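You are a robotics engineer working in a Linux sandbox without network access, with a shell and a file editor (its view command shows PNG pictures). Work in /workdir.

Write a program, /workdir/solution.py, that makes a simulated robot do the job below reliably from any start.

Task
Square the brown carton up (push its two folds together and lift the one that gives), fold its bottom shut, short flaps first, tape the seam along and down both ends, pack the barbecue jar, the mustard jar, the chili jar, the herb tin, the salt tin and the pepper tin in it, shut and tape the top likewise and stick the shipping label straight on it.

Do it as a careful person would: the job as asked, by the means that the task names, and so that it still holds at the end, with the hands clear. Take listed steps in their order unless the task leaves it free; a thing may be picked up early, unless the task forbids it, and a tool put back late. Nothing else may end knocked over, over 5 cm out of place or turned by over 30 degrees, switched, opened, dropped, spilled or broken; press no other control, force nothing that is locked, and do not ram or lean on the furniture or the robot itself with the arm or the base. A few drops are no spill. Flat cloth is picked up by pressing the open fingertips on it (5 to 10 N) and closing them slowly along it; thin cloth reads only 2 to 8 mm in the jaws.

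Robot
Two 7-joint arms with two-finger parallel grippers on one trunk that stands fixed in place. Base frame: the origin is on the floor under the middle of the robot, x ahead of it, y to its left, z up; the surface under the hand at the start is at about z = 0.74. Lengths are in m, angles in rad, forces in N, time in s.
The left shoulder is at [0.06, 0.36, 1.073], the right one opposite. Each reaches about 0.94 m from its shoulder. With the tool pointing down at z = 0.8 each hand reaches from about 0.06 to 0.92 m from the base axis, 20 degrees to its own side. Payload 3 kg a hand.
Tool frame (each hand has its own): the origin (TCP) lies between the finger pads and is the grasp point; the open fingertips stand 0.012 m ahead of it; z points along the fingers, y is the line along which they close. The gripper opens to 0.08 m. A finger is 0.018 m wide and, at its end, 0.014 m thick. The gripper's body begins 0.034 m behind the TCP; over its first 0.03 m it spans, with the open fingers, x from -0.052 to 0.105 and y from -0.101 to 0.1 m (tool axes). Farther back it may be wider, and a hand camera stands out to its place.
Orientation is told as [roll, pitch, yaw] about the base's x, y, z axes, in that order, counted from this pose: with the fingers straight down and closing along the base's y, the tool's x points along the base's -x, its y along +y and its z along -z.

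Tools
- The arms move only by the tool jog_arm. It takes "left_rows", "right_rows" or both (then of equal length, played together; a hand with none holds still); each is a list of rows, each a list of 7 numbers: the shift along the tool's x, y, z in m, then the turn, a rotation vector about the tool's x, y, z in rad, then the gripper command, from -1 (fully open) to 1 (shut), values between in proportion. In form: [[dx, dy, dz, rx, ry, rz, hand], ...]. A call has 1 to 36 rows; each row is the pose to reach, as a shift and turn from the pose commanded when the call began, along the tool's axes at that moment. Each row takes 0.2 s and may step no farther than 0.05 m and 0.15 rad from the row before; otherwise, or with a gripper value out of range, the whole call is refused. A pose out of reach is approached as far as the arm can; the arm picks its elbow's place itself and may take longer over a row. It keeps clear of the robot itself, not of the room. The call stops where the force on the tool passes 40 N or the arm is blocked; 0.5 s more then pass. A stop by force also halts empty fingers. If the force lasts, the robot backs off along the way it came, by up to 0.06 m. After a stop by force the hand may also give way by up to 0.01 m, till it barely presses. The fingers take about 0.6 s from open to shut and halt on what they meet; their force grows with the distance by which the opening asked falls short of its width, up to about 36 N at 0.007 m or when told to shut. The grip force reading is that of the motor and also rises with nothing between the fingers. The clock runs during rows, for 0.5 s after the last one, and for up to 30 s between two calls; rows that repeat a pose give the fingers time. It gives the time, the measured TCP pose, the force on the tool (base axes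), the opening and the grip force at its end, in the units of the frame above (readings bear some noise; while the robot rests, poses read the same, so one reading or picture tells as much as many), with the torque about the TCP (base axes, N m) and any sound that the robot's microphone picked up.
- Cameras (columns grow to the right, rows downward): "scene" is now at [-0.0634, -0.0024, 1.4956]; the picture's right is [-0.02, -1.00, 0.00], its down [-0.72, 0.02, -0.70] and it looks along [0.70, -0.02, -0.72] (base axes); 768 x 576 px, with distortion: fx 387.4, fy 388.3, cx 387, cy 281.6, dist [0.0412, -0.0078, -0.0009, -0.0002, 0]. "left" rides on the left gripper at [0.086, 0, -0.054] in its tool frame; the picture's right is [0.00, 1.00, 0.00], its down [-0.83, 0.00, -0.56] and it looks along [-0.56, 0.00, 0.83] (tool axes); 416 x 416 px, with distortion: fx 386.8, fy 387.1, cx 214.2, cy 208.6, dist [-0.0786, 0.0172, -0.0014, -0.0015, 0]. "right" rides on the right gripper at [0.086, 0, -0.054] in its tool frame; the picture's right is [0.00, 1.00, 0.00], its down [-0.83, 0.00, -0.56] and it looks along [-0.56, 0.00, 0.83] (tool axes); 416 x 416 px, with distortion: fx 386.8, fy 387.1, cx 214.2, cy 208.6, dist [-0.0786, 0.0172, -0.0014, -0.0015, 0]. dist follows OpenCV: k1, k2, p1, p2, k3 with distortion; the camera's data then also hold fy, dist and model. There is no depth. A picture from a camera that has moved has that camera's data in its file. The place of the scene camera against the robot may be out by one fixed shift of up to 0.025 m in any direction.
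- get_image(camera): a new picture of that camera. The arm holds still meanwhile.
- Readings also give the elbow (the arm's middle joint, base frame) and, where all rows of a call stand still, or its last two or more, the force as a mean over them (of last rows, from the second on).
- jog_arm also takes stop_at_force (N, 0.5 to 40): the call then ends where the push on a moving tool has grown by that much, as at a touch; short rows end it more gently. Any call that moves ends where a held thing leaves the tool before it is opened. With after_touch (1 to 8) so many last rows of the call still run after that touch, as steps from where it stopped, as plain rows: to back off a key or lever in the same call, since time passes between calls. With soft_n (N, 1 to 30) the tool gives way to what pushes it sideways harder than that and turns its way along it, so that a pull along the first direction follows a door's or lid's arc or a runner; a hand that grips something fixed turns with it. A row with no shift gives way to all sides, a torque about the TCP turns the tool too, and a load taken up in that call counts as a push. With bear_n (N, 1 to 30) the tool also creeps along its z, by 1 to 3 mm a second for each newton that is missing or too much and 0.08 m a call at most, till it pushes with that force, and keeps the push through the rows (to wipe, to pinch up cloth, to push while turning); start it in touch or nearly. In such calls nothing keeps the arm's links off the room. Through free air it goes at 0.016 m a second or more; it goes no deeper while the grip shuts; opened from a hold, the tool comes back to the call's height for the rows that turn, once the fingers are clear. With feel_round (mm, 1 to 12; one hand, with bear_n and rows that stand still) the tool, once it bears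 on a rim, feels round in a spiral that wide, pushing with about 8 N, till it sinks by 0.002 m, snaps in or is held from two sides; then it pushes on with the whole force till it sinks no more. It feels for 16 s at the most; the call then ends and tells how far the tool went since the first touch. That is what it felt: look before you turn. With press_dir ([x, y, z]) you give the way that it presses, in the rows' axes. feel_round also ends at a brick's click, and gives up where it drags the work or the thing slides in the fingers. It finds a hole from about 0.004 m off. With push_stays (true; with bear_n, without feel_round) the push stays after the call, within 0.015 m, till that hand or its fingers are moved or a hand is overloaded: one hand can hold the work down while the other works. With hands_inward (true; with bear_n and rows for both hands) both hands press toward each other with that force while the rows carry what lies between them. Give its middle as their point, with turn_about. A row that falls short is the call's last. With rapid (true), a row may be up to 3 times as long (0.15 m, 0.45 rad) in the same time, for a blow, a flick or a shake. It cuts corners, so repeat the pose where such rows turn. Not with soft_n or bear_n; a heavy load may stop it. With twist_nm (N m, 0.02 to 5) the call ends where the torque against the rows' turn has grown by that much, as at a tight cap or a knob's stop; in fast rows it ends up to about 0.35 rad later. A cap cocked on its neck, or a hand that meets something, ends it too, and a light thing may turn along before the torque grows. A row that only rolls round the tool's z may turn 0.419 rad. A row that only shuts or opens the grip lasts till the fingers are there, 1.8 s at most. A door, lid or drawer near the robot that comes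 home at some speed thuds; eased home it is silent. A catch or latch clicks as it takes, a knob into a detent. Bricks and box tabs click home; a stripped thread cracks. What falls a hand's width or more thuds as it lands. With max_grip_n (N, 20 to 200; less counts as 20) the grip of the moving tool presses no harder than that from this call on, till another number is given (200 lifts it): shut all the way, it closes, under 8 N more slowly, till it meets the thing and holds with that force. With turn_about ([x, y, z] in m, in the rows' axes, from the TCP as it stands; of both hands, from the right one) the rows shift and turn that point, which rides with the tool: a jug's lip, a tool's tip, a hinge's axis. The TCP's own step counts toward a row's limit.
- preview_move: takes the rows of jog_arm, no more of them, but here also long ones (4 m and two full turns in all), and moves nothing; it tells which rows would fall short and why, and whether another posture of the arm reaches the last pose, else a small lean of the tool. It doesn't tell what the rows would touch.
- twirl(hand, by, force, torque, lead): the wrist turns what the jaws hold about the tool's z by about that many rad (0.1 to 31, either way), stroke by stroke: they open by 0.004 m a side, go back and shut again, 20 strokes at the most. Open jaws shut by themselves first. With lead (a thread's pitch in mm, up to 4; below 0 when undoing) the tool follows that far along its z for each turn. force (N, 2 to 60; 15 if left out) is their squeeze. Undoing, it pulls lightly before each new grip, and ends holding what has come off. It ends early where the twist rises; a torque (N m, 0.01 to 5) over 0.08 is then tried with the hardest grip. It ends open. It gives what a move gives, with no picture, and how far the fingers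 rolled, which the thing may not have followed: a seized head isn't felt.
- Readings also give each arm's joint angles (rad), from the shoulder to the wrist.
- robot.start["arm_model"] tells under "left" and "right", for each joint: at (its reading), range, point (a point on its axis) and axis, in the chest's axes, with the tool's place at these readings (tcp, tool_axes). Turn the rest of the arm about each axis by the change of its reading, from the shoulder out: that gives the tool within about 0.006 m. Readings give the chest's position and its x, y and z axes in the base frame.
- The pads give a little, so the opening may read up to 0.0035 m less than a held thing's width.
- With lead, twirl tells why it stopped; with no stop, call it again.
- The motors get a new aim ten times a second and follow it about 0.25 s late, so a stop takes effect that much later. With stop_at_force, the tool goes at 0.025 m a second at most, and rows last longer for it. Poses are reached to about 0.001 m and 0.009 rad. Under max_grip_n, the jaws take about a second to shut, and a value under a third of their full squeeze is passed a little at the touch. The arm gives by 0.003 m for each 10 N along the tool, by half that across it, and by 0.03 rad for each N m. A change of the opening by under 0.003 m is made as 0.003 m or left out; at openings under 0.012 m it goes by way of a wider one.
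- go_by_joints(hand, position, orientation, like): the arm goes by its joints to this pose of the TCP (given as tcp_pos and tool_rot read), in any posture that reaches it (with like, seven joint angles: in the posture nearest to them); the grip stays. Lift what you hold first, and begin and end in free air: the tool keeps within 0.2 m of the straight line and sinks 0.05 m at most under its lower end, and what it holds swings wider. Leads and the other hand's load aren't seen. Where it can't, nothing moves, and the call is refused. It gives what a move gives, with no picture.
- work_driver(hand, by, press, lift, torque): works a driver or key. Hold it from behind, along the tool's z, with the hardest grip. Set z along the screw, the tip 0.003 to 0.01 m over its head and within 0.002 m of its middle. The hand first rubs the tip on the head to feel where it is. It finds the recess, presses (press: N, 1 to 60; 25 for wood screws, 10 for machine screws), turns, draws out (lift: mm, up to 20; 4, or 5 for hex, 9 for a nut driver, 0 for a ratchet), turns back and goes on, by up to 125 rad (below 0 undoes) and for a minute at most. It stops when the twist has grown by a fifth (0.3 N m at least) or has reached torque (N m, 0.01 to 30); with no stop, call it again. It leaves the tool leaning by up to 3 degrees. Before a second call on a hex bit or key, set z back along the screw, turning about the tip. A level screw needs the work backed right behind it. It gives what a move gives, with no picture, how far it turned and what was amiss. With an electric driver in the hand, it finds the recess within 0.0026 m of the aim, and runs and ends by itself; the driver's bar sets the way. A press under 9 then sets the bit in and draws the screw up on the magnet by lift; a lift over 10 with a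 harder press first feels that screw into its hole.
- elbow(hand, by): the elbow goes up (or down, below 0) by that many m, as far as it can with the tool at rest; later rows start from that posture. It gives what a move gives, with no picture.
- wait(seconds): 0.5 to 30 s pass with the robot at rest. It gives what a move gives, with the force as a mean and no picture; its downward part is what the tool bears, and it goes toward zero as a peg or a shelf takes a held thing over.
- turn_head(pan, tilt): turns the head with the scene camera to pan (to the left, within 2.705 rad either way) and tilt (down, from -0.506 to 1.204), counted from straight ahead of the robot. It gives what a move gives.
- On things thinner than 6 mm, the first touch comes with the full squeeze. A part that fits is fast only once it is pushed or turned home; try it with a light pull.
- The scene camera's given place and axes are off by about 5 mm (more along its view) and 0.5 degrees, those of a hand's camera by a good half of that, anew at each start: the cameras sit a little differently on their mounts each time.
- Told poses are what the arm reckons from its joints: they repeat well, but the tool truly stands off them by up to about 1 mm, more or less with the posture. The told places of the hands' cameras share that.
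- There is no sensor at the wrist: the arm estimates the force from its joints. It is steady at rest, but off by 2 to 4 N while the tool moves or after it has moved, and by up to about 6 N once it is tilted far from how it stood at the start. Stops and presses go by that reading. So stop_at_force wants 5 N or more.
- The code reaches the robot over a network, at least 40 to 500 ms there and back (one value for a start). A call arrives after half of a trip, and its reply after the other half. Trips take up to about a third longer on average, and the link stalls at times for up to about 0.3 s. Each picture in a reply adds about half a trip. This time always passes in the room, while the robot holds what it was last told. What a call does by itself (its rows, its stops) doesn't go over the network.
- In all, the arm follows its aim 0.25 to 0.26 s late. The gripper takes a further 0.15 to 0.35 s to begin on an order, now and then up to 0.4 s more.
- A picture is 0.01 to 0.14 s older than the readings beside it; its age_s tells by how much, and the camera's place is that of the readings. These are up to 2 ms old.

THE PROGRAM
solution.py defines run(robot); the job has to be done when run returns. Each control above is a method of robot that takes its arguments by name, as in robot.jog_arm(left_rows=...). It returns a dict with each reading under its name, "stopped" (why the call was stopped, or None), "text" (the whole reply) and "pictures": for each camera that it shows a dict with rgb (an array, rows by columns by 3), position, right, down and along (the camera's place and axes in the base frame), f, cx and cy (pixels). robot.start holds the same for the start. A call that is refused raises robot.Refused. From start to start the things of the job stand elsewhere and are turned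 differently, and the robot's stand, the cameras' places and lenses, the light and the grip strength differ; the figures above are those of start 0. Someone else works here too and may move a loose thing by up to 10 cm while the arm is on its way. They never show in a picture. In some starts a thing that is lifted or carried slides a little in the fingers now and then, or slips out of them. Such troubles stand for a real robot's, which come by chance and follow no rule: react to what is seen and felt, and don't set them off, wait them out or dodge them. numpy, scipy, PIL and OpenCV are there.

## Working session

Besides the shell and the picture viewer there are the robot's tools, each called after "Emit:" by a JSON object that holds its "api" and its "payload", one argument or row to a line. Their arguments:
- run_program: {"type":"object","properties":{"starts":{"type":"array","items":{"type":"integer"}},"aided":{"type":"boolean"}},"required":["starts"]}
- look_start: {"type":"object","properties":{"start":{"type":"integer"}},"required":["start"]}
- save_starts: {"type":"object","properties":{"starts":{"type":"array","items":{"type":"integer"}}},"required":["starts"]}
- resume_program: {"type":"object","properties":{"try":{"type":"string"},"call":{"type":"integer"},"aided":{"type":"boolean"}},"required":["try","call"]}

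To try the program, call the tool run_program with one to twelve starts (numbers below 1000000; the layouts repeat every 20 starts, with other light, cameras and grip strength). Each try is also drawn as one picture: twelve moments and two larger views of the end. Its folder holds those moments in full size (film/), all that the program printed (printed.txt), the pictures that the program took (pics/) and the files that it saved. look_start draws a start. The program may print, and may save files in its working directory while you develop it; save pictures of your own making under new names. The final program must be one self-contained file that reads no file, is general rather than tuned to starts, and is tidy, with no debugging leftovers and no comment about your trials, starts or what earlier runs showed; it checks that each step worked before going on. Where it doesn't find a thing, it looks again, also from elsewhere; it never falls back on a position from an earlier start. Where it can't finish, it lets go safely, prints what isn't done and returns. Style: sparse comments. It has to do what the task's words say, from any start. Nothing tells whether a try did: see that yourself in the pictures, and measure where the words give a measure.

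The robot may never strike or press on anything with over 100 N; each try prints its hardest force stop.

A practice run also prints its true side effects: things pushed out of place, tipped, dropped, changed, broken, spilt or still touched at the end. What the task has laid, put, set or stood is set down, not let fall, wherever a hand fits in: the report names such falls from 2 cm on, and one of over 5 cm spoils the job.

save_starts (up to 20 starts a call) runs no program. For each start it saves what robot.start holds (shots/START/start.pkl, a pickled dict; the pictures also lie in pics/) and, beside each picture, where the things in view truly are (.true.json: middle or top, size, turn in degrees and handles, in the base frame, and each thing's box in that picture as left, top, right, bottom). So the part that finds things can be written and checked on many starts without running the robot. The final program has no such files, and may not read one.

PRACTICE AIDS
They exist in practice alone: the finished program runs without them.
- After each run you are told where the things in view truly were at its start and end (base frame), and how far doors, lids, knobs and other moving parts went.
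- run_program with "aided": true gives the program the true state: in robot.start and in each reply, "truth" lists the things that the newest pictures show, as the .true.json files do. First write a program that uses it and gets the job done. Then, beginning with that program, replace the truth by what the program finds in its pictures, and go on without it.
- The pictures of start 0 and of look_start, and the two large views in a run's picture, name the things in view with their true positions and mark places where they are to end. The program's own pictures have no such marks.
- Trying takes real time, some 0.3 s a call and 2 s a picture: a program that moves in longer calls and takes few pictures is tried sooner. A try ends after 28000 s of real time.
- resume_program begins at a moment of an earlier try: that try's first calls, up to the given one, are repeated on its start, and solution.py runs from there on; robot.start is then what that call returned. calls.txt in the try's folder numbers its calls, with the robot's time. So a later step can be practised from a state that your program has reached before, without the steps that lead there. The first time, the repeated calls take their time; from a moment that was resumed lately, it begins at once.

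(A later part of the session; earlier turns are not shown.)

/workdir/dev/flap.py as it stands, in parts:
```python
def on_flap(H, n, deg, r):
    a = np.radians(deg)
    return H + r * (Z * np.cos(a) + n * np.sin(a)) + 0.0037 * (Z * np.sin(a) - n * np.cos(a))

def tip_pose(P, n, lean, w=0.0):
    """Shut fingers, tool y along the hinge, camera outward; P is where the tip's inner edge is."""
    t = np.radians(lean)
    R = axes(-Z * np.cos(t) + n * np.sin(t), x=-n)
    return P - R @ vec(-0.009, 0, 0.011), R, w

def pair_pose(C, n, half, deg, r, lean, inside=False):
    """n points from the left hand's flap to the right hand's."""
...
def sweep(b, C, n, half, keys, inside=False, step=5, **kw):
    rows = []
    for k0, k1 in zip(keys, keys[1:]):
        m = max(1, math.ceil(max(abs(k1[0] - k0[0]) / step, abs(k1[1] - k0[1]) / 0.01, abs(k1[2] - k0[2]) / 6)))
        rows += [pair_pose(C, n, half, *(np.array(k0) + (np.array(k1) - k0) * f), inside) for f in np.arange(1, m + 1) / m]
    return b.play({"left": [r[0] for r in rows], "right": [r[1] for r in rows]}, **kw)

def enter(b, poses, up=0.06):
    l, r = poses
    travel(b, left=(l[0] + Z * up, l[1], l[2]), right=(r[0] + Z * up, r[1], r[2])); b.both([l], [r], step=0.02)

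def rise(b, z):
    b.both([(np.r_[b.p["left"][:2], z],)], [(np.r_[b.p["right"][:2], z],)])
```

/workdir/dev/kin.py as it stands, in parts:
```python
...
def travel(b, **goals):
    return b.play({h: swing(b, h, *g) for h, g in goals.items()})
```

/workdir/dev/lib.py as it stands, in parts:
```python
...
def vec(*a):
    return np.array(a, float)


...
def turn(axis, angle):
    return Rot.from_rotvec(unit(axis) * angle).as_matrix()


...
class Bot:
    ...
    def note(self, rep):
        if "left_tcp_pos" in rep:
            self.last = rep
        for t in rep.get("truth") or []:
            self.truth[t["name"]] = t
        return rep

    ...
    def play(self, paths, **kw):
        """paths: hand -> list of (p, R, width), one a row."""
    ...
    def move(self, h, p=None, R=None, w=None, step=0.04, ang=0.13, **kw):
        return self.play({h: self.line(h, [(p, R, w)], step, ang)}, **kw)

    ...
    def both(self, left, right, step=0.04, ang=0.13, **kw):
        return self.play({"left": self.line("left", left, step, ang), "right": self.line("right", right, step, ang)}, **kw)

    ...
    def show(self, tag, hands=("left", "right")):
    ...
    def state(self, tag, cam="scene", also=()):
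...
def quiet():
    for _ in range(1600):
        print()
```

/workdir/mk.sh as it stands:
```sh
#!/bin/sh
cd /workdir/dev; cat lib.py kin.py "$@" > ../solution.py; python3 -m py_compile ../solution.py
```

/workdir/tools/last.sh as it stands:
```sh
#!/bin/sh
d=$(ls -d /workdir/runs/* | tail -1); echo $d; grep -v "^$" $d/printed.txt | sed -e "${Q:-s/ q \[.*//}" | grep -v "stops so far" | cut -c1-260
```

```bash
cd /workdir && tools/last.sh
```

```text
/workdir/runs/024_start4
== long t=203.5 stopped: stopped in row 5 (left hand): the force on the tool passed its limit at 40 N (the readings are from after the stop); the commanded pose is now the measured one
   l [0.465 0.118 1.006] e [0 0 0] r0.00 F [-1.3  0.1  0.7] T [-0.21, -0.14, 0.17] w 0.0099 gf 0.0
   r [ 0.634 -0.121  1.006] e [0 0 0] r0.00 F [-1.  -1.2 -0.3] T [-0.13, -0.06, -0.23] w 0.0 gf 26.5
   > stopped in row 5 (left hand): the force on the tool passed its limit at 40 N (the readings are from after the stop); the commanded pose is now the measured one
== at 0 t=204.5 stopped: stopped in row 3 (right hand): the force on the tool passed its limit at 52 N (the readings are from after the stop); the commanded pose is now the measured one
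   l [0.467 0.119 0.996] e [0 0 0] r0.00 F [0.3 1.5 3.8] T [-0.4, 0.12, 0.09] w 0.0 gf 0.1
   r [ 0.642 -0.131  1.004] e [0 0 0] r0.00 F [ 2.3  2.  -2.7] T [-0.37, 0.13, 0.01] w 0.0057 gf 3.3
   > stopped in row 3 (right hand): the force on the tool passed its limit at 52 N (the readings are from after the stop); the commanded pose is now the measured one
## at t=204.5 backW=91.7; bbf=-31.4; brown carton [0.509, 0.06, 0.876] y-144.0 t90; fbf=-46.2; ftf=-1.6; inside [0.56, -0.01, 0.921] y-144.0 tNone; lbf=61.3; rbf=61.8; rightW=88.3
```

Emit:
{"api": "resume_program", "payload": {
  "try": "023_start4",
  "call": 96,
  "aided": true
}}

```text
start 4: the program ran to its end; ended at 210 s after 10 calls; force stops 1, the hardest at 45 N; side effects: mo carton back bottom is still touched; mo carton front bottom is still touched; picture: runs/025_start4/film.png
truly, at the start (base frame, m): brown carton middle [0.585, 0.035, 0.742], turned -90.0 degrees; barbecue jar middle [0.671, 0.405, 0.777], turned -100.0 degrees; brown carton inside top [0.54, 0.035, 0.828], turned -90.0 degrees; mustard jar middle [0.768, 0.135, 0.777], turned 111.0 degrees; chili jar middle [0.772, -0.035, 0.777], turned 102.0 degrees; herb tin middle [0.582, 0.281, 0.769], turned 166.0 degrees; salt tin middle [0.483, 0.392, 0.769], turned 5.0 degrees; pepper tin middle [0.716, 0.299, 0.769], turned 125.0 degrees; shipping label middle [0.66, -0.51, 0.815], turned -90.0 degrees; brown carton back wall middle [0.585, -0.135, 0.752], turned to 178.0 degrees (shut 90.0, open 0.0); brown carton back bottom flap middle [0.491, -0.135, 0.752], turned to 0.0 degrees (shut 90.0, open 0.0); brown carton back top flap middle [0.679, -0.135, 0.752], turned to 0.0 degrees (shut 90.0, open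 0.0); brown carton right bottom flap middle [0.495, -0.17, 0.745], turned to -0.0 degrees (shut 90.0, open 0.0); red tape gun middle [0.584, -0.361, 0.769], turned 10.0 degrees; brown carton left wall middle [0.585, 0.07, 0.749], turned to 2.0 degrees (shut 90.0, open 0.0); brown carton front bottom flap middle [0.491, 0.035, 0.742], turned to 0.0 degrees (shut 90.0, open 0.0)
truly, at the end (base frame, m): brown carton middle [0.507, 0.067, 0.876], turned -145.0 degrees; barbecue jar middle [0.671, 0.405, 0.777], turned -100.0 degrees; brown carton inside top [0.556, -0.004, 0.921], turned -145.0 degrees; herb tin middle [0.583, 0.307, 0.769], turned 167.0 degrees; salt tin middle [0.483, 0.392, 0.769], turned 5.0 degrees; shipping label middle [0.66, -0.51, 0.815], turned -90.0 degrees; brown carton front bottom flap middle [0.509, 0.064, 0.97], turned to 4.8 degrees (shut 90.0, open 0.0); brown carton back bottom flap middle [0.604, -0.073, 0.97], turned to 4.8 degrees (shut 90.0, open 0.0); brown carton back wall middle [0.606, -0.076, 0.876], turned to 90.1 degrees (shut 90.0, open 0.0); brown carton right bottom flap middle [0.487, -0.052, 0.944], turned to 61.9 degrees (shut 90.0, open 0.0); brown carton left bottom flap middle [0.625, 0.044, 0.944], turned to 61.4 degrees (shut 90.0, open 0.0); brown carton right wall middle [0.456, -0.074, 0.876], turned to 89.9 degrees (shut 90.0, open 0.0); brown carton left wall middle [0.656, 0.065, 0.876], turned to 89.9 degrees (shut 90.0, open 0.0); brown carton front top flap middle [0.506, 0.067, 0.783], turned to -0.8 degrees (shut 90.0, open 0.0); brown carton back top flap middle [0.605, -0.075, 0.783], turned to 1.3 degrees (shut 90.0, open 0.0); brown carton right top flap middle [0.456, -0.074, 0.787], turned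 to -0.5 degrees (shut 90.0, open 0.0)
truly, parts that move: brown carton back wall turns from 90 (shut) to 0 (open) degrees: 178 at the start, 90.1 to 178 on the way, 90.1 at the end; brown carton back bottom flap turns from 90 (shut) to 0 (open) degrees: 0 at the start, -33.5 to 4.9 on the way, 4.8 at the end; brown carton back top flap turns from 90 (shut) to 0 (open) degrees: 0 at the start, 0 to 2.4 on the way, 1.3 at the end; brown carton right bottom flap turns from 90 (shut) to 0 (open) degrees: -0 at the start, -0 to 62 on the way, 61.9 at the end; brown carton left wall turns from 90 (shut) to 0 (open) degrees: 2 at the start, 2 to 89.9 on the way, 89.9 at the end; brown carton front bottom flap turns from 90 (shut) to 0 (open) degrees: 0 at the start, -33.9 to 4.9 on the way, 4.8 at the end; brown carton left bottom flap turns from 90 (shut) to 0 (open) degrees: 61.4 at the start, 61.4 to 61.4 on the way, 61.4 at the end; brown carton right wall turns from 90 (shut) to 0 (open) degrees: 88.6 at the start, 88 to 89.9 on the way, 89.9 at the end
ghtW=89.9; rtf=-0.5
== at 20 t=209.8 stopped: stopped in row 2 (left hand): the force on the tool passed its limit at 45 N (the readings are from after the stop); the commanded pose is now the measured one
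   l [0.499 0.074 0.995] e [0 0 0] r0.00 F [-2.4  2.9 -0.4] T [-0.08, -0.14, 0.0] w 0.0099 gf 0.1 q [-1.3  0.4  1.8  2.5 -0.4  0.4 -0.1]
   r [ 0.608 -0.085  1.002] e [0 0 0] r0.00 F [ 1.8 -2.9  0. ] T [-0.27, -0.02, -0.15] w 0.0 gf 26.9 q [ 0.3  0.3  0.   1.8  0.4  1.1 -2. ]
   > stops so far: 5, the hardest at 45 N
   > stopped in row 2 (left hand): the force on the tool passed its limit at 45 N (the readings are from after the stop); the commanded pose is now the measured one
## at t=209.8 backW=90.1; bbf=4.8; brown carton [0.506, 0.067, 0.876] y-145.0 t90; btf=1.3; fbf=4.8; ftf=-0.8; inside [0.556, -0.004, 0.921] y-145.0 tNone; lbf=61.4; leftW=89.9; rbf=61.9; rightW=89.9; rtf=-0.5
```

```bash
cd /workdir && tools/last.sh
```

```text
/workdir/runs/025_start4
== long t=203.6 stopped: None
   l [0.447 0.144 0.978] e [-1 -1  0] r0.01 F [-0.7 -0.5 -0.3] T [-0.17, -0.1, 0.19] w 0.0 gf 25.9
   r [ 0.652 -0.146  0.979] e [0 1 1] r0.00 F [-2.5 -1.  -0.8] T [-0.23, -0.24, -0.28] w 0.0 gf 26.5
== at -20 t=205.8 stopped: None
   l [0.478 0.1   0.994] e [ 0 -1  0] r0.01 F [-0.7  2.9  0. ] T [-0.32, 0.12, 0.05] w 0.0 gf 25.5
   r [ 0.621 -0.103  0.995] e [0 0 0] r0.01 F [ 1.8  0.  -0.5] T [-0.39, 0.05, 0.05] w 0.0 gf 26.1
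## at t=205.8 backW=91.5; bbf=-20.2; brown carton [0.502, 0.071, 0.876] y-145.0 t90; btf=1; fbf=-20.7; ftf=0.3; inside [0.552, 0.0, 0.921] y-145.0 tNone; lbf=61.4; leftW=88.5; rbf=61.9; rightW=88.5; rtf=-0.5
== at 0 t=207.3 stopped: None
   l [0.491 0.081 1.   ] e [-1 -1  0] r0.01 F [-0.7  2.5 -0.6] T [-0.35, 0.05, 0.1] w 0.0 gf 25.7
   r [ 0.608 -0.084  1.001] e [0 0 1] r0.01 F [ 1.4 -2.  -0.4] T [-0.2, 0.03, -0.09] w 0.0 gf 26.7
## at t=207.3 backW=92; bbf=1.1; brown carton [0.503, 0.071, 0.877] y-145.0 t90; btf=1; fbf=-0.4; ftf=0.3; inside [0.553, 0.0, 0.921] y-145.0 tNone; lbf=61.4; leftW=88; rbf=61.9; rightW=88; rtf=-0.5
== at 10 t=208.4 stopped: None
   l [0.497 0.076 0.999] e [-1  3 -1] r0.01 F [-9.3 14.1  0.9] T [-0.02, 0.02, 0.06] w 0.0 gf 25.0
   r [ 0.606 -0.081  1.002] e [ 5 -7  3] r0.01 F [  9.4 -13.1  -0.1] T [-0.28, 0.07, 0.01] w 0.0 gf 26.7
## at t=208.4 backW=90.1; bbf=4.9; brown carton [0.504, 0.07, 0.876] y-145.0 t90; btf=2.4; fbf=4.9; ftf=0.6; inside [0.554, -0.001, 0.921] y-145.0 tNone; lbf=61.4; leftW=89.9; rbf=61.9; rightW=89.9; rtf=-0.5
== at 20 t=209.8 stopped: stopped in row 2 (left hand): the force on the tool passed its limit at 45 N (the readings are from after the stop); the commanded pose is now the measured one
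   l [0.499 0.074 0.995] e [0 0 0] r0.00 F [-2.4  2.9 -0.4] T [-0.08, -0.14, 0.0] w 0.0099 gf 0.1
   r [ 0.608 -0.085  1.002] e [0 0 0] r0.00 F [ 1.8 -2.9  0. ] T [-0.27, -0.02, -0.15] w 0.0 gf 26.9
   > stopped in row 2 (left hand): the force on the tool passed its limit at 45 N (the readings are from after the stop); the commanded pose is now the measured one
## at t=209.8 backW=90.1; bbf=4.8; brown carton [0.506, 0.067, 0.876] y-145.0 t90; btf=1.3; fbf=4.8; ftf=-0.8; inside [0.556, -0.004, 0.921] y-145.0 tNone; lbf=61.4; leftW=89.9; rbf=61.9; rightW=89.9; rtf=-0.5
```

```bash
cd /workdir
cat > dev/e13.py <<'E'

def run(robot):
    b = Bot(robot); b.w = {"left": 0.0, "right": 0.0}
    C2 = vec(0.5515, 0.0, 0.9225)
    d = turn(Z, np.radians(35)) @ X; side = np.cross(Z, d)
    enter(b, pair_pose(C2, -d, 0.12, 50, 0.065, 15)); b.show("short")
    for t in (30, 30, 60, 60):
        sweep(b, C2, -d, 0.12, [(50, 0.065, 15), (90, 0.06, 15), (109, 0.06, 15)])
        for _ in range(t // 30): b.note(robot.wait(seconds=30))
        b.show("held"); b.state("held")
        sweep(b, C2, -d, 0.12, [(109, 0.06, 15), (50, 0.065, 15)]); b.state("free")
    rise(b, 1.07)
    b.note(robot.wait(seconds=20)); b.state("later")
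    quiet()
E
./mk.sh flap.py e13.py
```

```text
(no output)
```

Emit:
{"api": "resume_program", "payload": {
  "try": "023_start4",
  "call": 96,
  "aided": true
}}

```text
start 4: the program ran to its end; ended at 432 s after 27 calls; force stops 0; side effects: none; picture: runs/026_start4/film.png
truly, at the start (base frame, m): brown carton middle [0.585, 0.035, 0.742], turned -90.0 degrees; barbecue jar middle [0.671, 0.405, 0.777], turned -100.0 degrees; brown carton inside top [0.54, 0.035, 0.828], turned -90.0 degrees; mustard jar middle [0.768, 0.135, 0.777], turned 111.0 degrees; chili jar middle [0.772, -0.035, 0.777], turned 102.0 degrees; herb tin middle [0.582, 0.281, 0.769], turned 166.0 degrees; salt tin middle [0.483, 0.392, 0.769], turned 5.0 degrees; pepper tin middle [0.716, 0.299, 0.769], turned 125.0 degrees; shipping label middle [0.66, -0.51, 0.815], turned -90.0 degrees; brown carton back wall middle [0.585, -0.135, 0.752], turned to 178.0 degrees (shut 90.0, open 0.0); brown carton back bottom flap middle [0.491, -0.135, 0.752], turned to 0.0 degrees (shut 90.0, open 0.0); brown carton back top flap middle [0.679, -0.135, 0.752], turned to 0.0 degrees (shut 90.0, open 0.0); brown carton right bottom flap middle [0.495, -0.17, 0.745], turned to -0.0 degrees (shut 90.0, open 0.0); red tape gun middle [0.584, -0.361, 0.769], turned 10.0 degrees; brown carton left wall middle [0.585, 0.07, 0.749], turned to 2.0 degrees (shut 90.0, open 0.0); brown carton front bottom flap middle [0.491, 0.035, 0.742], turned to 0.0 degrees (shut 90.0, open 0.0)
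truly, at the end (base frame, m): brown carton middle [0.5, 0.071, 0.876], turned -144.0 degrees; barbecue jar middle [0.671, 0.405, 0.777], turned -100.0 degrees; brown carton inside top [0.551, 0.001, 0.921], turned -144.0 degrees; mustard jar middle [0.768, 0.135, 0.777], turned 111.0 degrees; herb tin middle [0.583, 0.307, 0.769], turned 167.0 degrees; salt tin middle [0.483, 0.392, 0.769], turned 5.0 degrees; pepper tin middle [0.716, 0.299, 0.769], turned 125.0 degrees; shipping label middle [0.66, -0.51, 0.815], turned -90.0 degrees; brown carton right bottom flap middle [0.482, -0.051, 0.942], turned to 63.6 degrees (shut 90.0, open 0.0); brown carton left bottom flap middle [0.615, 0.049, 0.942], turned to 64.4 degrees (shut 90.0, open 0.0); brown carton back bottom flap middle [0.611, -0.092, 0.963], turned to -33.3 degrees (shut 90.0, open 0.0); brown carton front bottom flap middle [0.486, 0.091, 0.963], turned to -33.6 degrees (shut 90.0, open 0.0); brown carton left wall middle [0.647, 0.071, 0.876], turned to 87.6 degrees (shut 90.0, open 0.0); brown carton right wall middle [0.45, -0.073, 0.876], turned to 87.6 degrees (shut 90.0, open 0.0); brown carton back wall middle [0.597, -0.073, 0.876], turned to 92.4 degrees (shut 90.0, open 0.0); brown carton left top flap middle [0.647, 0.071, 0.787], turned to -0.0 degrees (shut 90.0, open 0.0)
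truly, parts that move: brown carton back wall turns from 90 (shut) to 0 (open) degrees: 178 at the start, 91.4 to 178 on the way, 92.4 at the end; brown carton back bottom flap turns from 90 (shut) to 0 (open) degrees: 0 at the start, -33.5 to 0 on the way, -33.3 at the end; brown carton back top flap turns from 90 (shut) to 0 (open) degrees: 0 at the start, 0 to 0 on the way, 0 at the end; brown carton right bottom flap turns from 90 (shut) to 0 (open) degrees: -0 at the start, -0 to 106.3 on the way, 63.6 at the end; brown carton left wall turns from 90 (shut) to 0 (open) degrees: 2 at the start, 2 to 88.6 on the way, 87.6 at the end; brown carton front bottom flap turns from 90 (shut) to 0 (open) degrees: 0 at the start, -33.9 to 0 on the way, -33.6 at the end; brown carton left bottom flap turns from 90 (shut) to 0 (open) degrees: 61.4 at the start, 61.4 to 107.5 on the way, 64.4 at the end; brown carton right wall turns from 90 (shut) to 0 (open) degrees: 88.6 at the start, 87.6 to 88.6 on the way, 87.6 at the end
 rbf=63.6; rightW=87.6; rtf=-0.4
== held t=406.8 stopped: None
   l [0.609 0.04  0.926] e [0 0 1] r0.00 F [-0.7 -0.5  4.7] T [0.14, -0.15, 0.18] w 0.0 gf 25.8 q [-0.5  1.   1.3  1.7 -0.8  1.2 -1.6]
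   r [ 0.494 -0.04   0.925] e [0 1 1] r0.01 F [ 0.6 -1.6  4.9] T [-0.2, -0.06, 0.02] w 0.0 gf 26.4 q [ 0.4  0.1  0.2  2.4 -0.1  0.3  0.1]
   > stops so far: 4, the hardest at 45 N
## held t=406.8 backW=92.3; bbf=-33.3; brown carton [0.501, 0.071, 0.876] y-144.0 t90; fbf=-33.6; ftf=0.6; lbf=107.2; leftW=87.7; ltf=-0; rbf=106.3; rightW=87.7; rtf=-0.4
## free t=409.9 backW=92.4; bbf=-33.3; brown carton [0.5, 0.071, 0.876] y-144.0 t90; fbf=-33.6; lbf=64.4; leftW=87.6; ltf=-0; rbf=63.6; rightW=87.6; rtf=-0.4
## later t=431.9 backW=92.4; bbf=-33.3; brown carton [0.5, 0.071, 0.876] y-144.0 t90; fbf=-33.6; inside [0.551, 0.001, 0.921] y-144.0 tNone; lbf=64.4; leftW=87.6; ltf=-0; rbf=63.6; rightW=87.6
```

```bash
cd /workdir; tools/last.sh
```

```text
/workdir/runs/026_start4
== short t=201.3 stopped: None
   l [0.62  0.048 0.975] e [ 0  0 -1] r0.00 F [ 0.7 -1.3 -0.3] T [0.09, 0.02, -0.08] w 0.0 gf 25.4
   r [ 0.483 -0.047  0.976] e [0 1 0] r0.01 F [ 0.8 -0.7  1.8] T [-0.28, 0.13, 0.15] w 0.0 gf 26.9
== held t=234.9 stopped: None
   l [0.61  0.04  0.926] e [ 0 -1  1] r0.00 F [-0.7 -0.9  4. ] T [0.04, -0.15, 0.1] w 0.0 gf 25.9
   r [ 0.494 -0.04   0.926] e [0 0 1] r0.01 F [-1.5  0.3  3.6] T [-0.33, 0.11, -0.1] w 0.0 gf 26.3
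## held t=234.9 backW=91.5; bbf=-33.5; brown carton [0.502, 0.071, 0.876] y-145.0 t90; fbf=-33.8; ftf=0.7; lbf=106.8; leftW=88.5; ltf=-0; rbf=106; rightW=88.5; rtf=-0.5
## free t=238.0 backW=91.6; bbf=-33.5; brown carton [0.502, 0.071, 0.876] y-145.0 t90; fbf=-33.8; lbf=64; leftW=88.4; ltf=-0; rbf=63.5; rightW=88.4; rtf=-0.5
== held t=271.8 stopped: None
   l [0.61  0.04  0.925] e [ 0 -1  1] r0.00 F [-0.8  0.2  4.8] T [0.05, -0.22, 0.22] w 0.0 gf 26.0
   r [ 0.494 -0.04   0.925] e [0 0 1] r0.01 F [0.4 1.2 5.9] T [-0.49, 0.16, -0.01] w 0.0 gf 26.0
## held t=271.8 backW=91.8; bbf=-33.4; brown carton [0.501, 0.071, 0.876] y-145.0 t90; fbf=-33.8; ftf=0.7; lbf=107.4; leftW=88.3; ltf=-0; rbf=106.2; rightW=88.2; rtf=-0.5
## free t=274.9 backW=91.9; bbf=-33.4; brown carton [0.501, 0.071, 0.876] y-145.0 t90; fbf=-33.8; lbf=64.4; leftW=88.1; ltf=-0; rbf=63.6; rightW=88.1; rtf=-0.5
== held t=339.3 stopped: None
   l [0.609 0.04  0.925] e [ 0 -1  1] r0.00 F [-0.8  0.3  5.2] T [0.08, -0.19, 0.22] w 0.0 gf 26.2
   r [ 0.494 -0.04   0.926] e [0 0 1] r0.01 F [ 0.7 -1.5  4.4] T [-0.24, 0.06, 0.06] w 0.0 gf 26.9
## held t=339.3 backW=92.2; bbf=-33.3; brown carton [0.502, 0.072, 0.876] y-144.0 t90; fbf=-33.7; ftf=0.6; lbf=107.5; leftW=87.8; ltf=-0; rbf=106; rightW=87.8; rtf=-0.4
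## free t=342.4 backW=92.4; bbf=-33.3; brown carton [0.501, 0.072, 0.876] y-144.0 t90; fbf=-33.7; lbf=64.4; leftW=87.6; ltf=-0; rbf=63.6; rightW=87.6; rtf=-0.4
== held t=406.8 stopped: None
   l [0.609 0.04  0.926] e [0 0 1] r0.00 F [-0.7 -0.5  4.7] T [0.14, -0.15, 0.18] w 0.0 gf 25.8
   r [ 0.494 -0.04   0.925] e [0 1 1] r0.01 F [ 0.6 -1.6  4.9] T [-0.2, -0.06, 0.02] w 0.0 gf 26.4
## held t=406.8 backW=92.3; bbf=-33.3; brown carton [0.501, 0.071, 0.876] y-144.0 t90; fbf=-33.6; ftf=0.6; lbf=107.2; leftW=87.7; ltf=-0; rbf=106.3; rightW=87.7; rtf=-0.4
## free t=409.9 backW=92.4; bbf=-33.3; brown carton [0.5, 0.071, 0.876] y-144.0 t90; fbf=-33.6; lbf=64.4; leftW=87.6; ltf=-0; rbf=63.6; rightW=87.6; rtf=-0.4
## later t=431.9 backW=92.4; bbf=-33.3; brown carton [0.5, 0.071, 0.876] y-144.0 t90; fbf=-33.6; inside [0.551, 0.001, 0.921] y-144.0 tNone; lbf=64.4; leftW=87.6; ltf=-0; rbf=63.6; rightW=87.6
```

```bash
cd /workdir
cat >> dev/flap.py <<'E'

def edge_pose(H, n, deg, r, lean, w=0.0):
    """Finger on the outer side of a flap (n points inward); a flap flared past the lean rides on the finger's side."""
    if deg >= -lean:
        P = on_flap(H, n, deg, r)
    else:
        P = on_flap(H, n, deg, 0.083) - (0.083 - r) * (Z * np.cos(np.radians(lean)) - n * np.sin(np.radians(lean)))
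    return tip_pose(P, n, lean, w)

def arc(H, n, keys, step=6, pose=edge_pose):
    rows = []
    for k0, k1 in zip(keys, keys[1:]):
        m = max(1, math.ceil(max(abs(k1[0] - k0[0]) / step, abs(k1[1] - k0[1]) / 0.01, abs(k1[2] - k0[2]) / 6)))
        rows += [pose(H, n, *(np.array(k0) + (np.array(k1) - k0) * f)) for f in np.arange(1, m + 1) / m]
    return rows
E
cat > dev/e14.py <<'E'

def run(robot):
    b = Bot(robot); b.w = {"left": 0.0, "right": 0.0}
    C = vec(0.5505, 0.0, 0.926)
    d = turn(Z, np.radians(35.5)) @ X; side = np.cross(Z, d)
    enter(b, pair_pose(C, -side, 0.085, -20, 0.07, 0, True)); b.show("in")
    sweep(b, C, -side, 0.085, [(-20, 0.07, 0), (-70, 0.07, 0), (-100, 0.065, 0)], True); b.show("flared"); b.state("flared")
    rise(b, 1.07); b.state("free")
    HR, HL = C - side * 0.085, C + side * 0.085
    p, R, _ = tip_pose(C + side * 0.036, -side, 10)
    pr, Rr, _ = edge_pose(HR, side, -65, 0.065, 35)
    travel(b, left=(p + Z * 0.09, R, 0.08), right=(pr - side * 0.04 + Z * 0.1, Rr, 0.0))
    b.both([(p + Z * 0.05,)], [(pr - side * 0.04,)]); b.show("over")
    b.move("left", p - Z * 0.004, step=0.01); b.show("hold"); b.state("hold")
    b.move("right", pr, step=0.015)
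    k = (-65, 0.065, 35)
    for deg in (-30, 0, 20, 40, 60, 80):
        k2 = (deg, 0.065 if deg < 30 else 0.055, 35 if deg < 30 else 45)
        b.play({"right": arc(HR, side, [k, k2])}); k = k2; b.show("at %d" % deg); b.state("at")
        if b.last["stopped"]: break
    quiet()
E
./mk.sh flap.py e14.py
```

```text
(no output)
```

Emit:
{"api": "resume_program", "payload": {
  "try": "026_start4",
  "call": 27,
  "aided": true
}}

```text
start 4: the program ran to its end; ended at 114 s after 23 calls; force stops 0; side effects: mo carton back is still touched; mo carton back top is still touched; picture: runs/027_start4/film.png
truly, at the start (base frame, m): brown carton middle [0.585, 0.035, 0.742], turned -90.0 degrees; barbecue jar middle [0.671, 0.405, 0.777], turned -100.0 degrees; brown carton inside top [0.54, 0.035, 0.828], turned -90.0 degrees; mustard jar middle [0.768, 0.135, 0.777], turned 111.0 degrees; chili jar middle [0.772, -0.035, 0.777], turned 102.0 degrees; herb tin middle [0.582, 0.281, 0.769], turned 166.0 degrees; salt tin middle [0.483, 0.392, 0.769], turned 5.0 degrees; pepper tin middle [0.716, 0.299, 0.769], turned 125.0 degrees; shipping label middle [0.66, -0.51, 0.815], turned -90.0 degrees; brown carton back wall middle [0.585, -0.135, 0.752], turned to 178.0 degrees (shut 90.0, open 0.0); brown carton back bottom flap middle [0.491, -0.135, 0.752], turned to 0.0 degrees (shut 90.0, open 0.0); brown carton back top flap middle [0.679, -0.135, 0.752], turned to 0.0 degrees (shut 90.0, open 0.0); brown carton right bottom flap middle [0.495, -0.17, 0.745], turned to -0.0 degrees (shut 90.0, open 0.0); red tape gun middle [0.584, -0.361, 0.769], turned 10.0 degrees; brown carton left wall middle [0.585, 0.07, 0.749], turned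 to 2.0 degrees (shut 90.0, open 0.0); brown carton front bottom flap middle [0.491, 0.035, 0.742], turned to 0.0 degrees (shut 90.0, open 0.0)
truly, at the end (base frame, m): brown carton middle [0.584, -0.081, 0.742], turned -90.0 degrees; barbecue jar middle [0.671, 0.405, 0.777], turned -100.0 degrees; mustard jar middle [0.768, 0.135, 0.777], turned 111.0 degrees; chili jar middle [0.772, -0.035, 0.777], turned 102.0 degrees; herb tin middle [0.582, 0.305, 0.769], turned 169.0 degrees; salt tin middle [0.483, 0.392, 0.769], turned 5.0 degrees; pepper tin middle [0.716, 0.299, 0.769], turned 125.0 degrees; shipping label middle [0.66, -0.51, 0.815], turned -90.0 degrees; brown carton back wall middle [0.584, -0.067, 0.915], turned to 85.4 degrees (shut 90.0, open 0.0); brown carton back bottom flap middle [0.49, -0.066, 0.915], turned to 0.0 degrees (shut 90.0, open 0.0); brown carton left bottom flap middle [0.495, 0.048, 0.829], turned to -0.0 degrees (shut 90.0, open 0.0); brown carton back top flap middle [0.678, -0.067, 0.915], turned to 0.1 degrees (shut 90.0, open 0.0); brown carton left wall middle [0.584, 0.048, 0.828], turned to 94.7 degrees (shut 90.0, open 0.0); brown carton left top flap middle [0.674, 0.048, 0.828], turned to -0.0 degrees (shut 90.0, open 0.0); brown carton right wall middle [0.584, -0.196, 0.829], turned to 94.7 degrees (shut 90.0, open 0.0); brown carton right bottom flap middle [0.494, -0.195, 0.829], turned to 0.0 degrees (shut 90.0, open 0.0)
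truly, parts that move: brown carton back wall turns from 90 (shut) to 0 (open) degrees: 178 at the start, 85.3 to 178 on the way, 85.4 at the end; brown carton back bottom flap turns from 90 (shut) to 0 (open) degrees: 0 at the start, 0 to 0 on the way, 0 at the end; brown carton back top flap turns from 90 (shut) to 0 (open) degrees: 0 at the start, 0 to 0.1 on the way, 0.1 at the end; brown carton right bottom flap turns from 90 (shut) to 0 (open) degrees: -0 at the start, -0 to -0 on the way, 0 at the end; brown carton left wall turns from 90 (shut) to 0 (open) degrees: 2 at the start, 2 to 94.7 on the way, 94.7 at the end; brown carton front bottom flap turns from 90 (shut) to 0 (open) degrees: 0 at the start, 0 to 0 on the way, 0 at the end; brown carton right wall turns from 90 (shut) to 0 (open) degrees: 93.9 at the start, 93.9 to 94.7 on the way, 94.7 at the end; brown carton right top flap turns from 90 (shut) to 0 (open) degrees: 0 at the start, 0 to 0 on the way, 0 at the end
.9; rtf=0
== at 60 t=111.8 stopped: None
   l [0.523 0.039 0.932] e [-1  1  0] r0.01 F [ 1.1  0.  -0.7] T [-0.12, 0.05, 0.0] w 0.0801 gf 0.0 q [-0.2  0.3  0.8  2.3 -0.2  0.5 -0.2]
   r [ 0.581 -0.042  0.958] e [0 2 0] r0.00 F [ 1.4  0.3 -1.1] T [-0.08, -0.14, 0.03] w 0.0 gf 26.8 q [ 0.2  0.5  0.2  1.8  0.7  1.2 -2.2]
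## at t=111.8 backW=86.1; bbf=0; brown carton [0.584, -0.081, 0.742] y-90.0 t0; btf=0; lbf=-0; leftW=93.9; ltf=-0; rbf=0; rightW=93.9
== at 80 t=113.4 stopped: None
   l [0.523 0.039 0.932] e [-1  1  0] r0.01 F [ 0.8  0.1 -0.6] T [-0.13, 0.01, -0.02] w 0.0801 gf 0.1 q [-0.2  0.3  0.8  2.3 -0.2  0.5 -0.2]
   r [ 0.579 -0.036  0.946] e [2 1 5] r0.03 F [-1.3  1.8  8.8] T [-0.9, -0.56, -0.21] w 0.0 gf 26.8 q [ 0.2  0.5  0.2  1.8  0.7  1.2 -2.2]
## at t=113.4 backW=85.3; bbf=0; brown carton [0.584, -0.081, 0.742] y-90.0 t0; btf=0.1; lbf=-0; leftW=94.7; ltf=-0; rbf=0; rightW=94.7
```

```bash
cd /workdir; tools/last.sh; tail -2 runs/026_start4/calls.txt
```

```text
/workdir/runs/027_start4
== in t=90.4 stopped: None
   l [0.492 0.082 1.003] e [0 0 0] r0.00 F [-1.  -1.1  1.2] T [0.0, -0.16, 0.21] w 0.0 gf 26.6
   r [ 0.609 -0.08   1.003] e [1 1 0] r0.00 F [-0.9  2.2  0.7] T [-0.42, -0.01, -0.07] w 0.0 gf 26.8
== flared t=94.2 stopped: None
   l [0.469 0.114 0.923] e [0 1 1] r0.00 F [-0.2 -0.9  0.2] T [-0.11, -0.08, 0.11] w 0.0 gf 26.3
   r [ 0.633 -0.112  0.929] e [1 2 6] r0.01 F [ 0.  -1.3 11.1] T [-0.02, -0.29, -0.15] w 0.0 gf 26.7
## flared t=94.2 backW=85.3; bbf=0; brown carton [0.584, -0.081, 0.742] y-90.0 t0; btf=0; lbf=-0; leftW=94.7; rbf=0; rightW=94.7; rtf=0
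## free t=95.8 backW=86.1; bbf=0; brown carton [0.584, -0.081, 0.742] y-90.0 t0; btf=0; lbf=-0; leftW=93.9; rbf=0; rightW=93.9; rtf=0
== over t=100.3 stopped: None
   l [0.522 0.038 0.985] e [-1  0  0] r0.01 F [ 0.2 -0.7  0.4] T [-0.02, 0.16, -0.03] w 0.0801 gf 0.0
   r [ 0.67  -0.166  0.947] e [0 1 0] r0.00 F [0.7 0.5 0.4] T [-0.48, -0.12, -0.02] w 0.0 gf 26.6
== hold t=102.1 stopped: None
   l [0.523 0.038 0.932] e [0 0 1] r0.01 F [ 0.9  0.2 -0.5] T [-0.17, 0.09, 0.04] w 0.0801 gf 0.0
   r [ 0.67  -0.166  0.947] e [0 1 0] r0.00 F [0.8 0.2 0.3] T [-0.5, -0.07, -0.03] w 0.0 gf 26.6
## hold t=102.1 backW=86.1; bbf=0; brown carton [0.584, -0.081, 0.742] y-90.0 t0; btf=0; lbf=-0; leftW=93.9; ltf=-0; rightW=93.9; rtf=0
== at -30 t=105.2 stopped: None
   l [0.523 0.039 0.932] e [0 1 1] r0.01 F [ 0.9  0.2 -0.3] T [-0.17, 0.09, 0.04] w 0.0801 gf 0.0
   r [ 0.629 -0.109  0.984] e [0 1 0] r0.00 F [-0.1 -0.5 -0.3] T [-0.11, -0.08, -0.3] w 0.0 gf 26.2
## at t=105.2 backW=86.1; bbf=0; brown carton [0.584, -0.081, 0.742] y-90.0 t0; btf=0; lbf=-0; leftW=93.9; ltf=-0; rightW=93.9; rtf=0
== at 0 t=107.0 stopped: None
   l [0.523 0.039 0.931] e [0 1 0] r0.01 F [ 0.7  0.  -0.5] T [-0.1, 0.02, 0.05] w 0.0801 gf 0.0
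   r [ 0.61  -0.082  0.995] e [0 1 0] r0.00 F [-1.4 -1.5  0.6] T [0.01, -0.24, -0.29] w 0.0 gf 26.5
## at t=107.0 backW=86.1; bbf=0; brown carton [0.584, -0.081, 0.742] y-90.0 t0; btf=0; lbf=-0; leftW=93.9; ltf=-0; rightW=93.9; rtf=0
== at 20 t=108.5 stopped: None
   l [0.523 0.039 0.931] e [0 1 0] r0.01 F [ 0.8  0.1 -0.5] T [-0.12, 0.04, 0.06] w 0.0801 gf 0.1
   r [ 0.596 -0.064  0.992] e [-1  1  0] r0.00 F [-0.5 -1.6  1.1] T [0.04, -0.29, -0.28] w 0.0 gf 26.9
## at t=108.5 backW=86.1; bbf=0; brown carton [0.584, -0.081, 0.742] y-90.0 t0; btf=0; lbf=-0; leftW=93.9; ltf=-0; rightW=93.9; rtf=0
== at 40 t=110.3 stopped: None
   l [0.523 0.039 0.932] e [-1  1  0] r0.01 F [ 0.9  0.  -0.6] T [-0.12, 0.04, -0.01] w 0.0801 gf 0.1
   r [ 0.589 -0.053  0.972] e [0 1 0] r0.00 F [ 1.1  0.6 -0.4] T [-0.16, -0.09, -0.16] w 0.0 gf 26.5
## at t=110.3 backW=86.1; bbf=0; brown carton [0.584, -0.081, 0.742] y-90.0 t0; btf=0; lbf=-0; leftW=93.9; ltf=-0; rightW=93.9; rtf=0
== at 60 t=111.8 stopped: None
   l [0.523 0.039 0.932] e [-1  1  0] r0.01 F [ 1.1  0.  -0.7] T [-0.12, 0.05, 0.0] w 0.0801 gf 0.0
   r [ 0.581 -0.042  0.958] e [0 2 0] r0.00 F [ 1.4  0.3 -1.1] T [-0.08, -0.14, 0.03] w 0.0 gf 26.8
## at t=111.8 backW=86.1; bbf=0; brown carton [0.584, -0.081, 0.742] y-90.0 t0; btf=0; lbf=-0; leftW=93.9; ltf=-0; rbf=0; rightW=93.9
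== at 80 t=113.4 stopped: None
   l [0.523 0.039 0.932] e [-1  1  0] r0.01 F [ 0.8  0.1 -0.6] T [-0.13, 0.01, -0.02] w 0.0801 gf 0.1
   r [ 0.579 -0.036  0.946] e [2 1 5] r0.03 F [-1.3  1.8  8.8] T [-0.9, -0.56, -0.21] w 0.0 gf 26.8
## at t=113.4 backW=85.3; bbf=0; brown carton [0.584, -0.081, 0.742] y-90.0 t0; btf=0.1; lbf=-0; leftW=94.7; ltf=-0; rbf=0; rightW=94.7
122 431.9 s wait
123 431.9 s get_image
```

Emit:
{"api": "resume_program", "payload": {
  "try": "026_start4",
  "call": 123,
  "aided": true
}}

```text
start 4: the program ran to its end; ended at 458 s after 23 calls; force stops 0; side effects: mo carton left bottom is still touched; mo carton back bottom is still touched; mo carton right bottom is still touched; mo carton front bottom is still touched; picture: runs/028_start4/film.png
truly, at the start (base frame, m): brown carton middle [0.585, 0.035, 0.742], turned -90.0 degrees; barbecue jar middle [0.671, 0.405, 0.777], turned -100.0 degrees; brown carton inside top [0.54, 0.035, 0.828], turned -90.0 degrees; mustard jar middle [0.768, 0.135, 0.777], turned 111.0 degrees; chili jar middle [0.772, -0.035, 0.777], turned 102.0 degrees; herb tin middle [0.582, 0.281, 0.769], turned 166.0 degrees; salt tin middle [0.483, 0.392, 0.769], turned 5.0 degrees; pepper tin middle [0.716, 0.299, 0.769], turned 125.0 degrees; shipping label middle [0.66, -0.51, 0.815], turned -90.0 degrees; brown carton back wall middle [0.585, -0.135, 0.752], turned to 178.0 degrees (shut 90.0, open 0.0); brown carton back bottom flap middle [0.491, -0.135, 0.752], turned to 0.0 degrees (shut 90.0, open 0.0); brown carton back top flap middle [0.679, -0.135, 0.752], turned to 0.0 degrees (shut 90.0, open 0.0); brown carton right bottom flap middle [0.495, -0.17, 0.745], turned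 to -0.0 degrees (shut 90.0, open 0.0); red tape gun middle [0.584, -0.361, 0.769], turned 10.0 degrees; brown carton left wall middle [0.585, 0.07, 0.749], turned to 2.0 degrees (shut 90.0, open 0.0); brown carton front bottom flap middle [0.491, 0.035, 0.742], turned to 0.0 degrees (shut 90.0, open 0.0)
truly, at the end (base frame, m): brown carton middle [0.497, 0.072, 0.876], turned -143.0 degrees; barbecue jar middle [0.671, 0.405, 0.777], turned -100.0 degrees; herb tin middle [0.583, 0.307, 0.769], turned 167.0 degrees; salt tin middle [0.483, 0.392, 0.769], turned 5.0 degrees; pepper tin middle [0.716, 0.299, 0.769], turned 125.0 degrees; shipping label middle [0.66, -0.51, 0.815], turned -90.0 degrees; brown carton back bottom flap middle [0.57, -0.036, 0.927], turned to 90.1 degrees (shut 90.0, open 0.0); brown carton back wall middle [0.596, -0.071, 0.876], turned to 92.1 degrees (shut 90.0, open 0.0); brown carton front bottom flap middle [0.475, 0.102, 0.949], turned to -60.2 degrees (shut 90.0, open 0.0); brown carton left bottom flap middle [0.609, 0.049, 0.919], turned to 95.6 degrees (shut 90.0, open 0.0); brown carton right bottom flap middle [0.484, -0.048, 0.919], turned to 95.0 degrees (shut 90.0, open 0.0); brown carton left wall middle [0.645, 0.073, 0.876], turned to 87.9 degrees (shut 90.0, open 0.0); brown carton right wall middle [0.449, -0.072, 0.876], turned to 87.9 degrees (shut 90.0, open 0.0); brown carton front top flap middle [0.498, 0.071, 0.783], turned to 2.0 degrees (shut 90.0, open 0.0); brown carton left top flap middle [0.645, 0.073, 0.786], turned to -0.0 degrees (shut 90.0, open 0.0); brown carton right top flap middle [0.449, -0.072, 0.787], turned to -0.4 degrees (shut 90.0, open 0.0)
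truly, parts that move: brown carton back wall turns from 90 (shut) to 0 (open) degrees: 178 at the start, 91.4 to 178 on the way, 92.1 at the end; brown carton back bottom flap turns from 90 (shut) to 0 (open) degrees: 0 at the start, -109.7 to 90.1 on the way, 90.1 at the end; brown carton back top flap turns from 90 (shut) to 0 (open) degrees: 0 at the start, 0 to 1.1 on the way, 0.8 at the end; brown carton right bottom flap turns from 90 (shut) to 0 (open) degrees: -0 at the start, -0 to 106.3 on the way, 95 at the end; brown carton left wall turns from 90 (shut) to 0 (open) degrees: 2 at the start, 2 to 88.6 on the way, 87.9 at the end; brown carton front bottom flap turns from 90 (shut) to 0 (open) degrees: 0 at the start, -112.2 to 0 on the way, -60.2 at the end; brown carton left bottom flap turns from 90 (shut) to 0 (open) degrees: 61.4 at the start, 61.4 to 107.5 on the way, 95.6 at the end; brown carton right wall turns from 90 (shut) to 0 (open) degrees: 88.6 at the start, 87.2 to 88.6 on the way, 87.9 at the end
0.5  0.4  1.1  2.3 -0.5  0.6 -0. ]
   r [ 0.583 -0.044  0.961] e [ 1 -1  3] r0.01 F [ 1.3 -2.9  6. ] T [-0.28, -0.02, -0.08] w 0.0 gf 26.3 q [ 0.2  0.4  0.2  1.8  0.7  1.2 -2.2]
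   > stops so far: 4, the hardest at 45 N
## at t=456.5 backW=92.2; bbf=62.8; brown carton [0.498, 0.071, 0.876] y-143.0 t90; fbf=-60.5; ftf=1.1; lbf=95.4; leftW=87.8; ltf=-0; rbf=94.8; rightW=87.8; rtf=-0.4
== at 80 t=458.0 stopped: None
   l [0.523 0.038 0.932] e [-1  0  0] r0.01 F [0.1 3.3 4.7] T [-0.03, 0.33, 0.05] w 0.0798 gf 0.1 q [-0.5  0.4  1.1  2.3 -0.5  0.6 -0. ]
   r [ 0.579 -0.039  0.944] e [ 2 -2  4] r0.01 F [ 2.7 -5.3  6.9] T [-0.3, -0.02, -0.22] w 0.0 gf 26.3 q [ 0.2  0.5  0.2  1.8  0.7  1.2 -2.2]
   > stops so far: 4, the hardest at 45 N
## at t=458.0 backW=92.1; bbf=89.3; brown carton [0.497, 0.072, 0.876] y-143.0 t90; fbf=-60.2; ftf=2; lbf=95.6; leftW=87.9; ltf=-0; rbf=95; rightW=87.9; rtf=-0.4
```

```bash
cd /workdir; tools/last.sh; tail -1 $(ls -d runs/* | tail -1)/calls.txt; sed -i 's/^d=\(.*\); echo $d;/d=\1; echo $d last call $(tail -1 $d\/calls.txt);/' tools/last.sh
```

```text
/workdir/runs/028_start4
== in t=436.6 stopped: None
   l [0.492 0.082 1.003] e [0 0 0] r0.01 F [ 0.4 -0.2  0.3] T [-0.01, 0.05, 0.08] w 0.0 gf 25.9
   r [ 0.608 -0.081  1.002] e [ 0  0 -1] r0.01 F [-0.3 -0.6 -0.7] T [-0.29, 0.05, -0.11] w 0.0 gf 26.5
== flared t=440.4 stopped: None
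   l [0.469 0.114 0.922] e [-1  1  0] r0.01 F [-2.7  3.7  6.1] T [-0.19, -0.03, -0.01] w 0.0 gf 25.5
   r [ 0.633 -0.116  0.924] e [ 2 -3  2] r0.01 F [ 2.9 -4.6  4.2] T [-0.28, 0.03, -0.02] w 0.0 gf 26.1
## flared t=440.4 backW=92.7; bbf=-109.7; brown carton [0.502, 0.071, 0.876] y-144.0 t90; btf=1.1; fbf=-112.2; ftf=0.1; inside [0.553, 0.001, 0.921] y-144.0 tNone; lbf=64.4; leftW=87.3; rbf=63.6; rightW=87.3
## free t=442.0 backW=92.8; bbf=-55.2; brown carton [0.5, 0.071, 0.876] y-144.0 t90; btf=0.8; fbf=-56.7; inside [0.552, 0.001, 0.921] y-144.0 tNone; lbf=64.3; leftW=87.2; rbf=63.5; rightW=87.2
== over t=445.1 stopped: None
   l [0.523 0.038 0.986] e [0 0 1] r0.01 F [1.1 0.7 1.5] T [-0.07, 0.25, 0.04] w 0.0798 gf 0.0
   r [ 0.669 -0.167  0.946] e [-1  0 -1] r0.00 F [ 0.6 -0.8 -0.1] T [-0.2, 0.08, -0.17] w 0.0 gf 26.3
== hold t=446.9 stopped: None
   l [0.524 0.038 0.932] e [0 0 1] r0.00 F [2.2 1.2 5.7] T [-0.03, 0.35, 0.05] w 0.0801 gf 0.3
   r [ 0.668 -0.167  0.946] e [-1  0 -1] r0.00 F [ 0.4 -1.6  0.2] T [-0.09, -0.08, -0.14] w 0.0 gf 26.7
## hold t=446.9 backW=92.3; bbf=-55.1; brown carton [0.499, 0.07, 0.876] y-143.0 t90; fbf=-60.5; ftf=0.3; lbf=95.1; leftW=87.7; ltf=-0; rbf=94.5; rightW=87.7; rtf=-0.4
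== at -30 t=450.1 stopped: None
   l [0.523 0.038 0.932] e [0 0 1] r0.00 F [1.6 1.8 5.2] T [-0.06, 0.33, 0.03] w 0.0801 gf 0.2
   r [ 0.628 -0.109  0.984] e [-1  0  0] r0.00 F [ 1.9 -0.1 -1.9] T [-0.37, 0.13, -0.27] w 0.0 gf 26.5
## at t=450.1 backW=92.3; bbf=-31.5; brown carton [0.499, 0.07, 0.876] y-143.0 t90; fbf=-60.5; ftf=0.4; lbf=95.3; leftW=87.7; ltf=-0; rbf=94.6; rightW=87.7; rtf=-0.4
== at 0 t=451.8 stopped: None
   l [0.523 0.038 0.932] e [0 0 1] r0.01 F [1.3 2.5 5.3] T [-0.05, 0.36, 0.02] w 0.0801 gf 0.3
   r [ 0.61  -0.084  0.994] e [0 0 0] r0.00 F [ 2.6 -2.1 -0.3] T [-0.13, 0.07, 0.0] w 0.0 gf 26.8
## at t=451.8 backW=92.3; bbf=-1.2; brown carton [0.499, 0.07, 0.876] y-143.0 t90; fbf=-60.1; ftf=0; lbf=95.5; leftW=87.7; ltf=-0; rbf=94.7; rightW=87.7; rtf=-0.4
== at 20 t=453.4 stopped: None
   l [0.523 0.038 0.932] e [0 0 1] r0.01 F [1.6 2.3 4.9] T [-0.03, 0.37, 0.02] w 0.0801 gf 0.1
   r [ 0.597 -0.065  0.993] e [0 0 1] r0.00 F [ 1.7 -1.7 -0.1] T [-0.12, -0.07, -0.01] w 0.0 gf 26.4
## at t=453.4 backW=92.3; bbf=19.8; brown carton [0.499, 0.07, 0.876] y-143.0 t90; fbf=-60.3; ftf=0.6; lbf=95.5; leftW=87.7; ltf=-0; rbf=94.7; rightW=87.7; rtf=-0.4
== at 40 t=454.9 stopped: None
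   l [0.523 0.038 0.932] e [0 0 1] r0.00 F [2.  1.8 5.2] T [-0.01, 0.35, 0.03] w 0.0798 gf 0.1
   r [ 0.59  -0.054  0.973] e [0 0 1] r0.01 F [-0.5 -1.3  5. ] T [-0.07, -0.23, -0.37] w 0.0 gf 26.4
## at t=454.9 backW=92.3; bbf=39.6; brown carton [0.499, 0.07, 0.876] y-143.0 t90; fbf=-60.5; ftf=0.7; lbf=95.3; leftW=87.7; ltf=-0; rbf=94.7; rightW=87.7; rtf=-0.4
== at 60 t=456.5 stopped: None
   l [0.523 0.038 0.932] e [0 0 1] r0.01 F [0.7 3.3 4.8] T [-0.02, 0.32, 0.01] w 0.0801 gf 0.2
   r [ 0.583 -0.044  0.961] e [ 1 -1  3] r0.01 F [ 1.3 -2.9  6. ] T [-0.28, -0.02, -0.08] w 0.0 gf 26.3
## at t=456.5 backW=92.2; bbf=62.8; brown carton [0.498, 0.071, 0.876] y-143.0 t90; fbf=-60.5; ftf=1.1; lbf=95.4; leftW=87.8; ltf=-0; rbf=94.8; rightW=87.8; rtf=-0.4
== at 80 t=458.0 stopped: None
   l [0.523 0.038 0.932] e [-1  0  0] r0.01 F [0.1 3.3 4.7] T [-0.03, 0.33, 0.05] w 0.0798 gf 0.1
   r [ 0.579 -0.039  0.944] e [ 2 -2  4] r0.01 F [ 2.7 -5.3  6.9] T [-0.3, -0.02, -0.22] w 0.0 gf 26.3
## at t=458.0 backW=92.1; bbf=89.3; brown carton [0.497, 0.072, 0.876] y-143.0 t90; fbf=-60.2; ftf=2; lbf=95.6; leftW=87.9; ltf=-0; rbf=95; rightW=87.9; rtf=-0.4
146 458.1 s get_image
```

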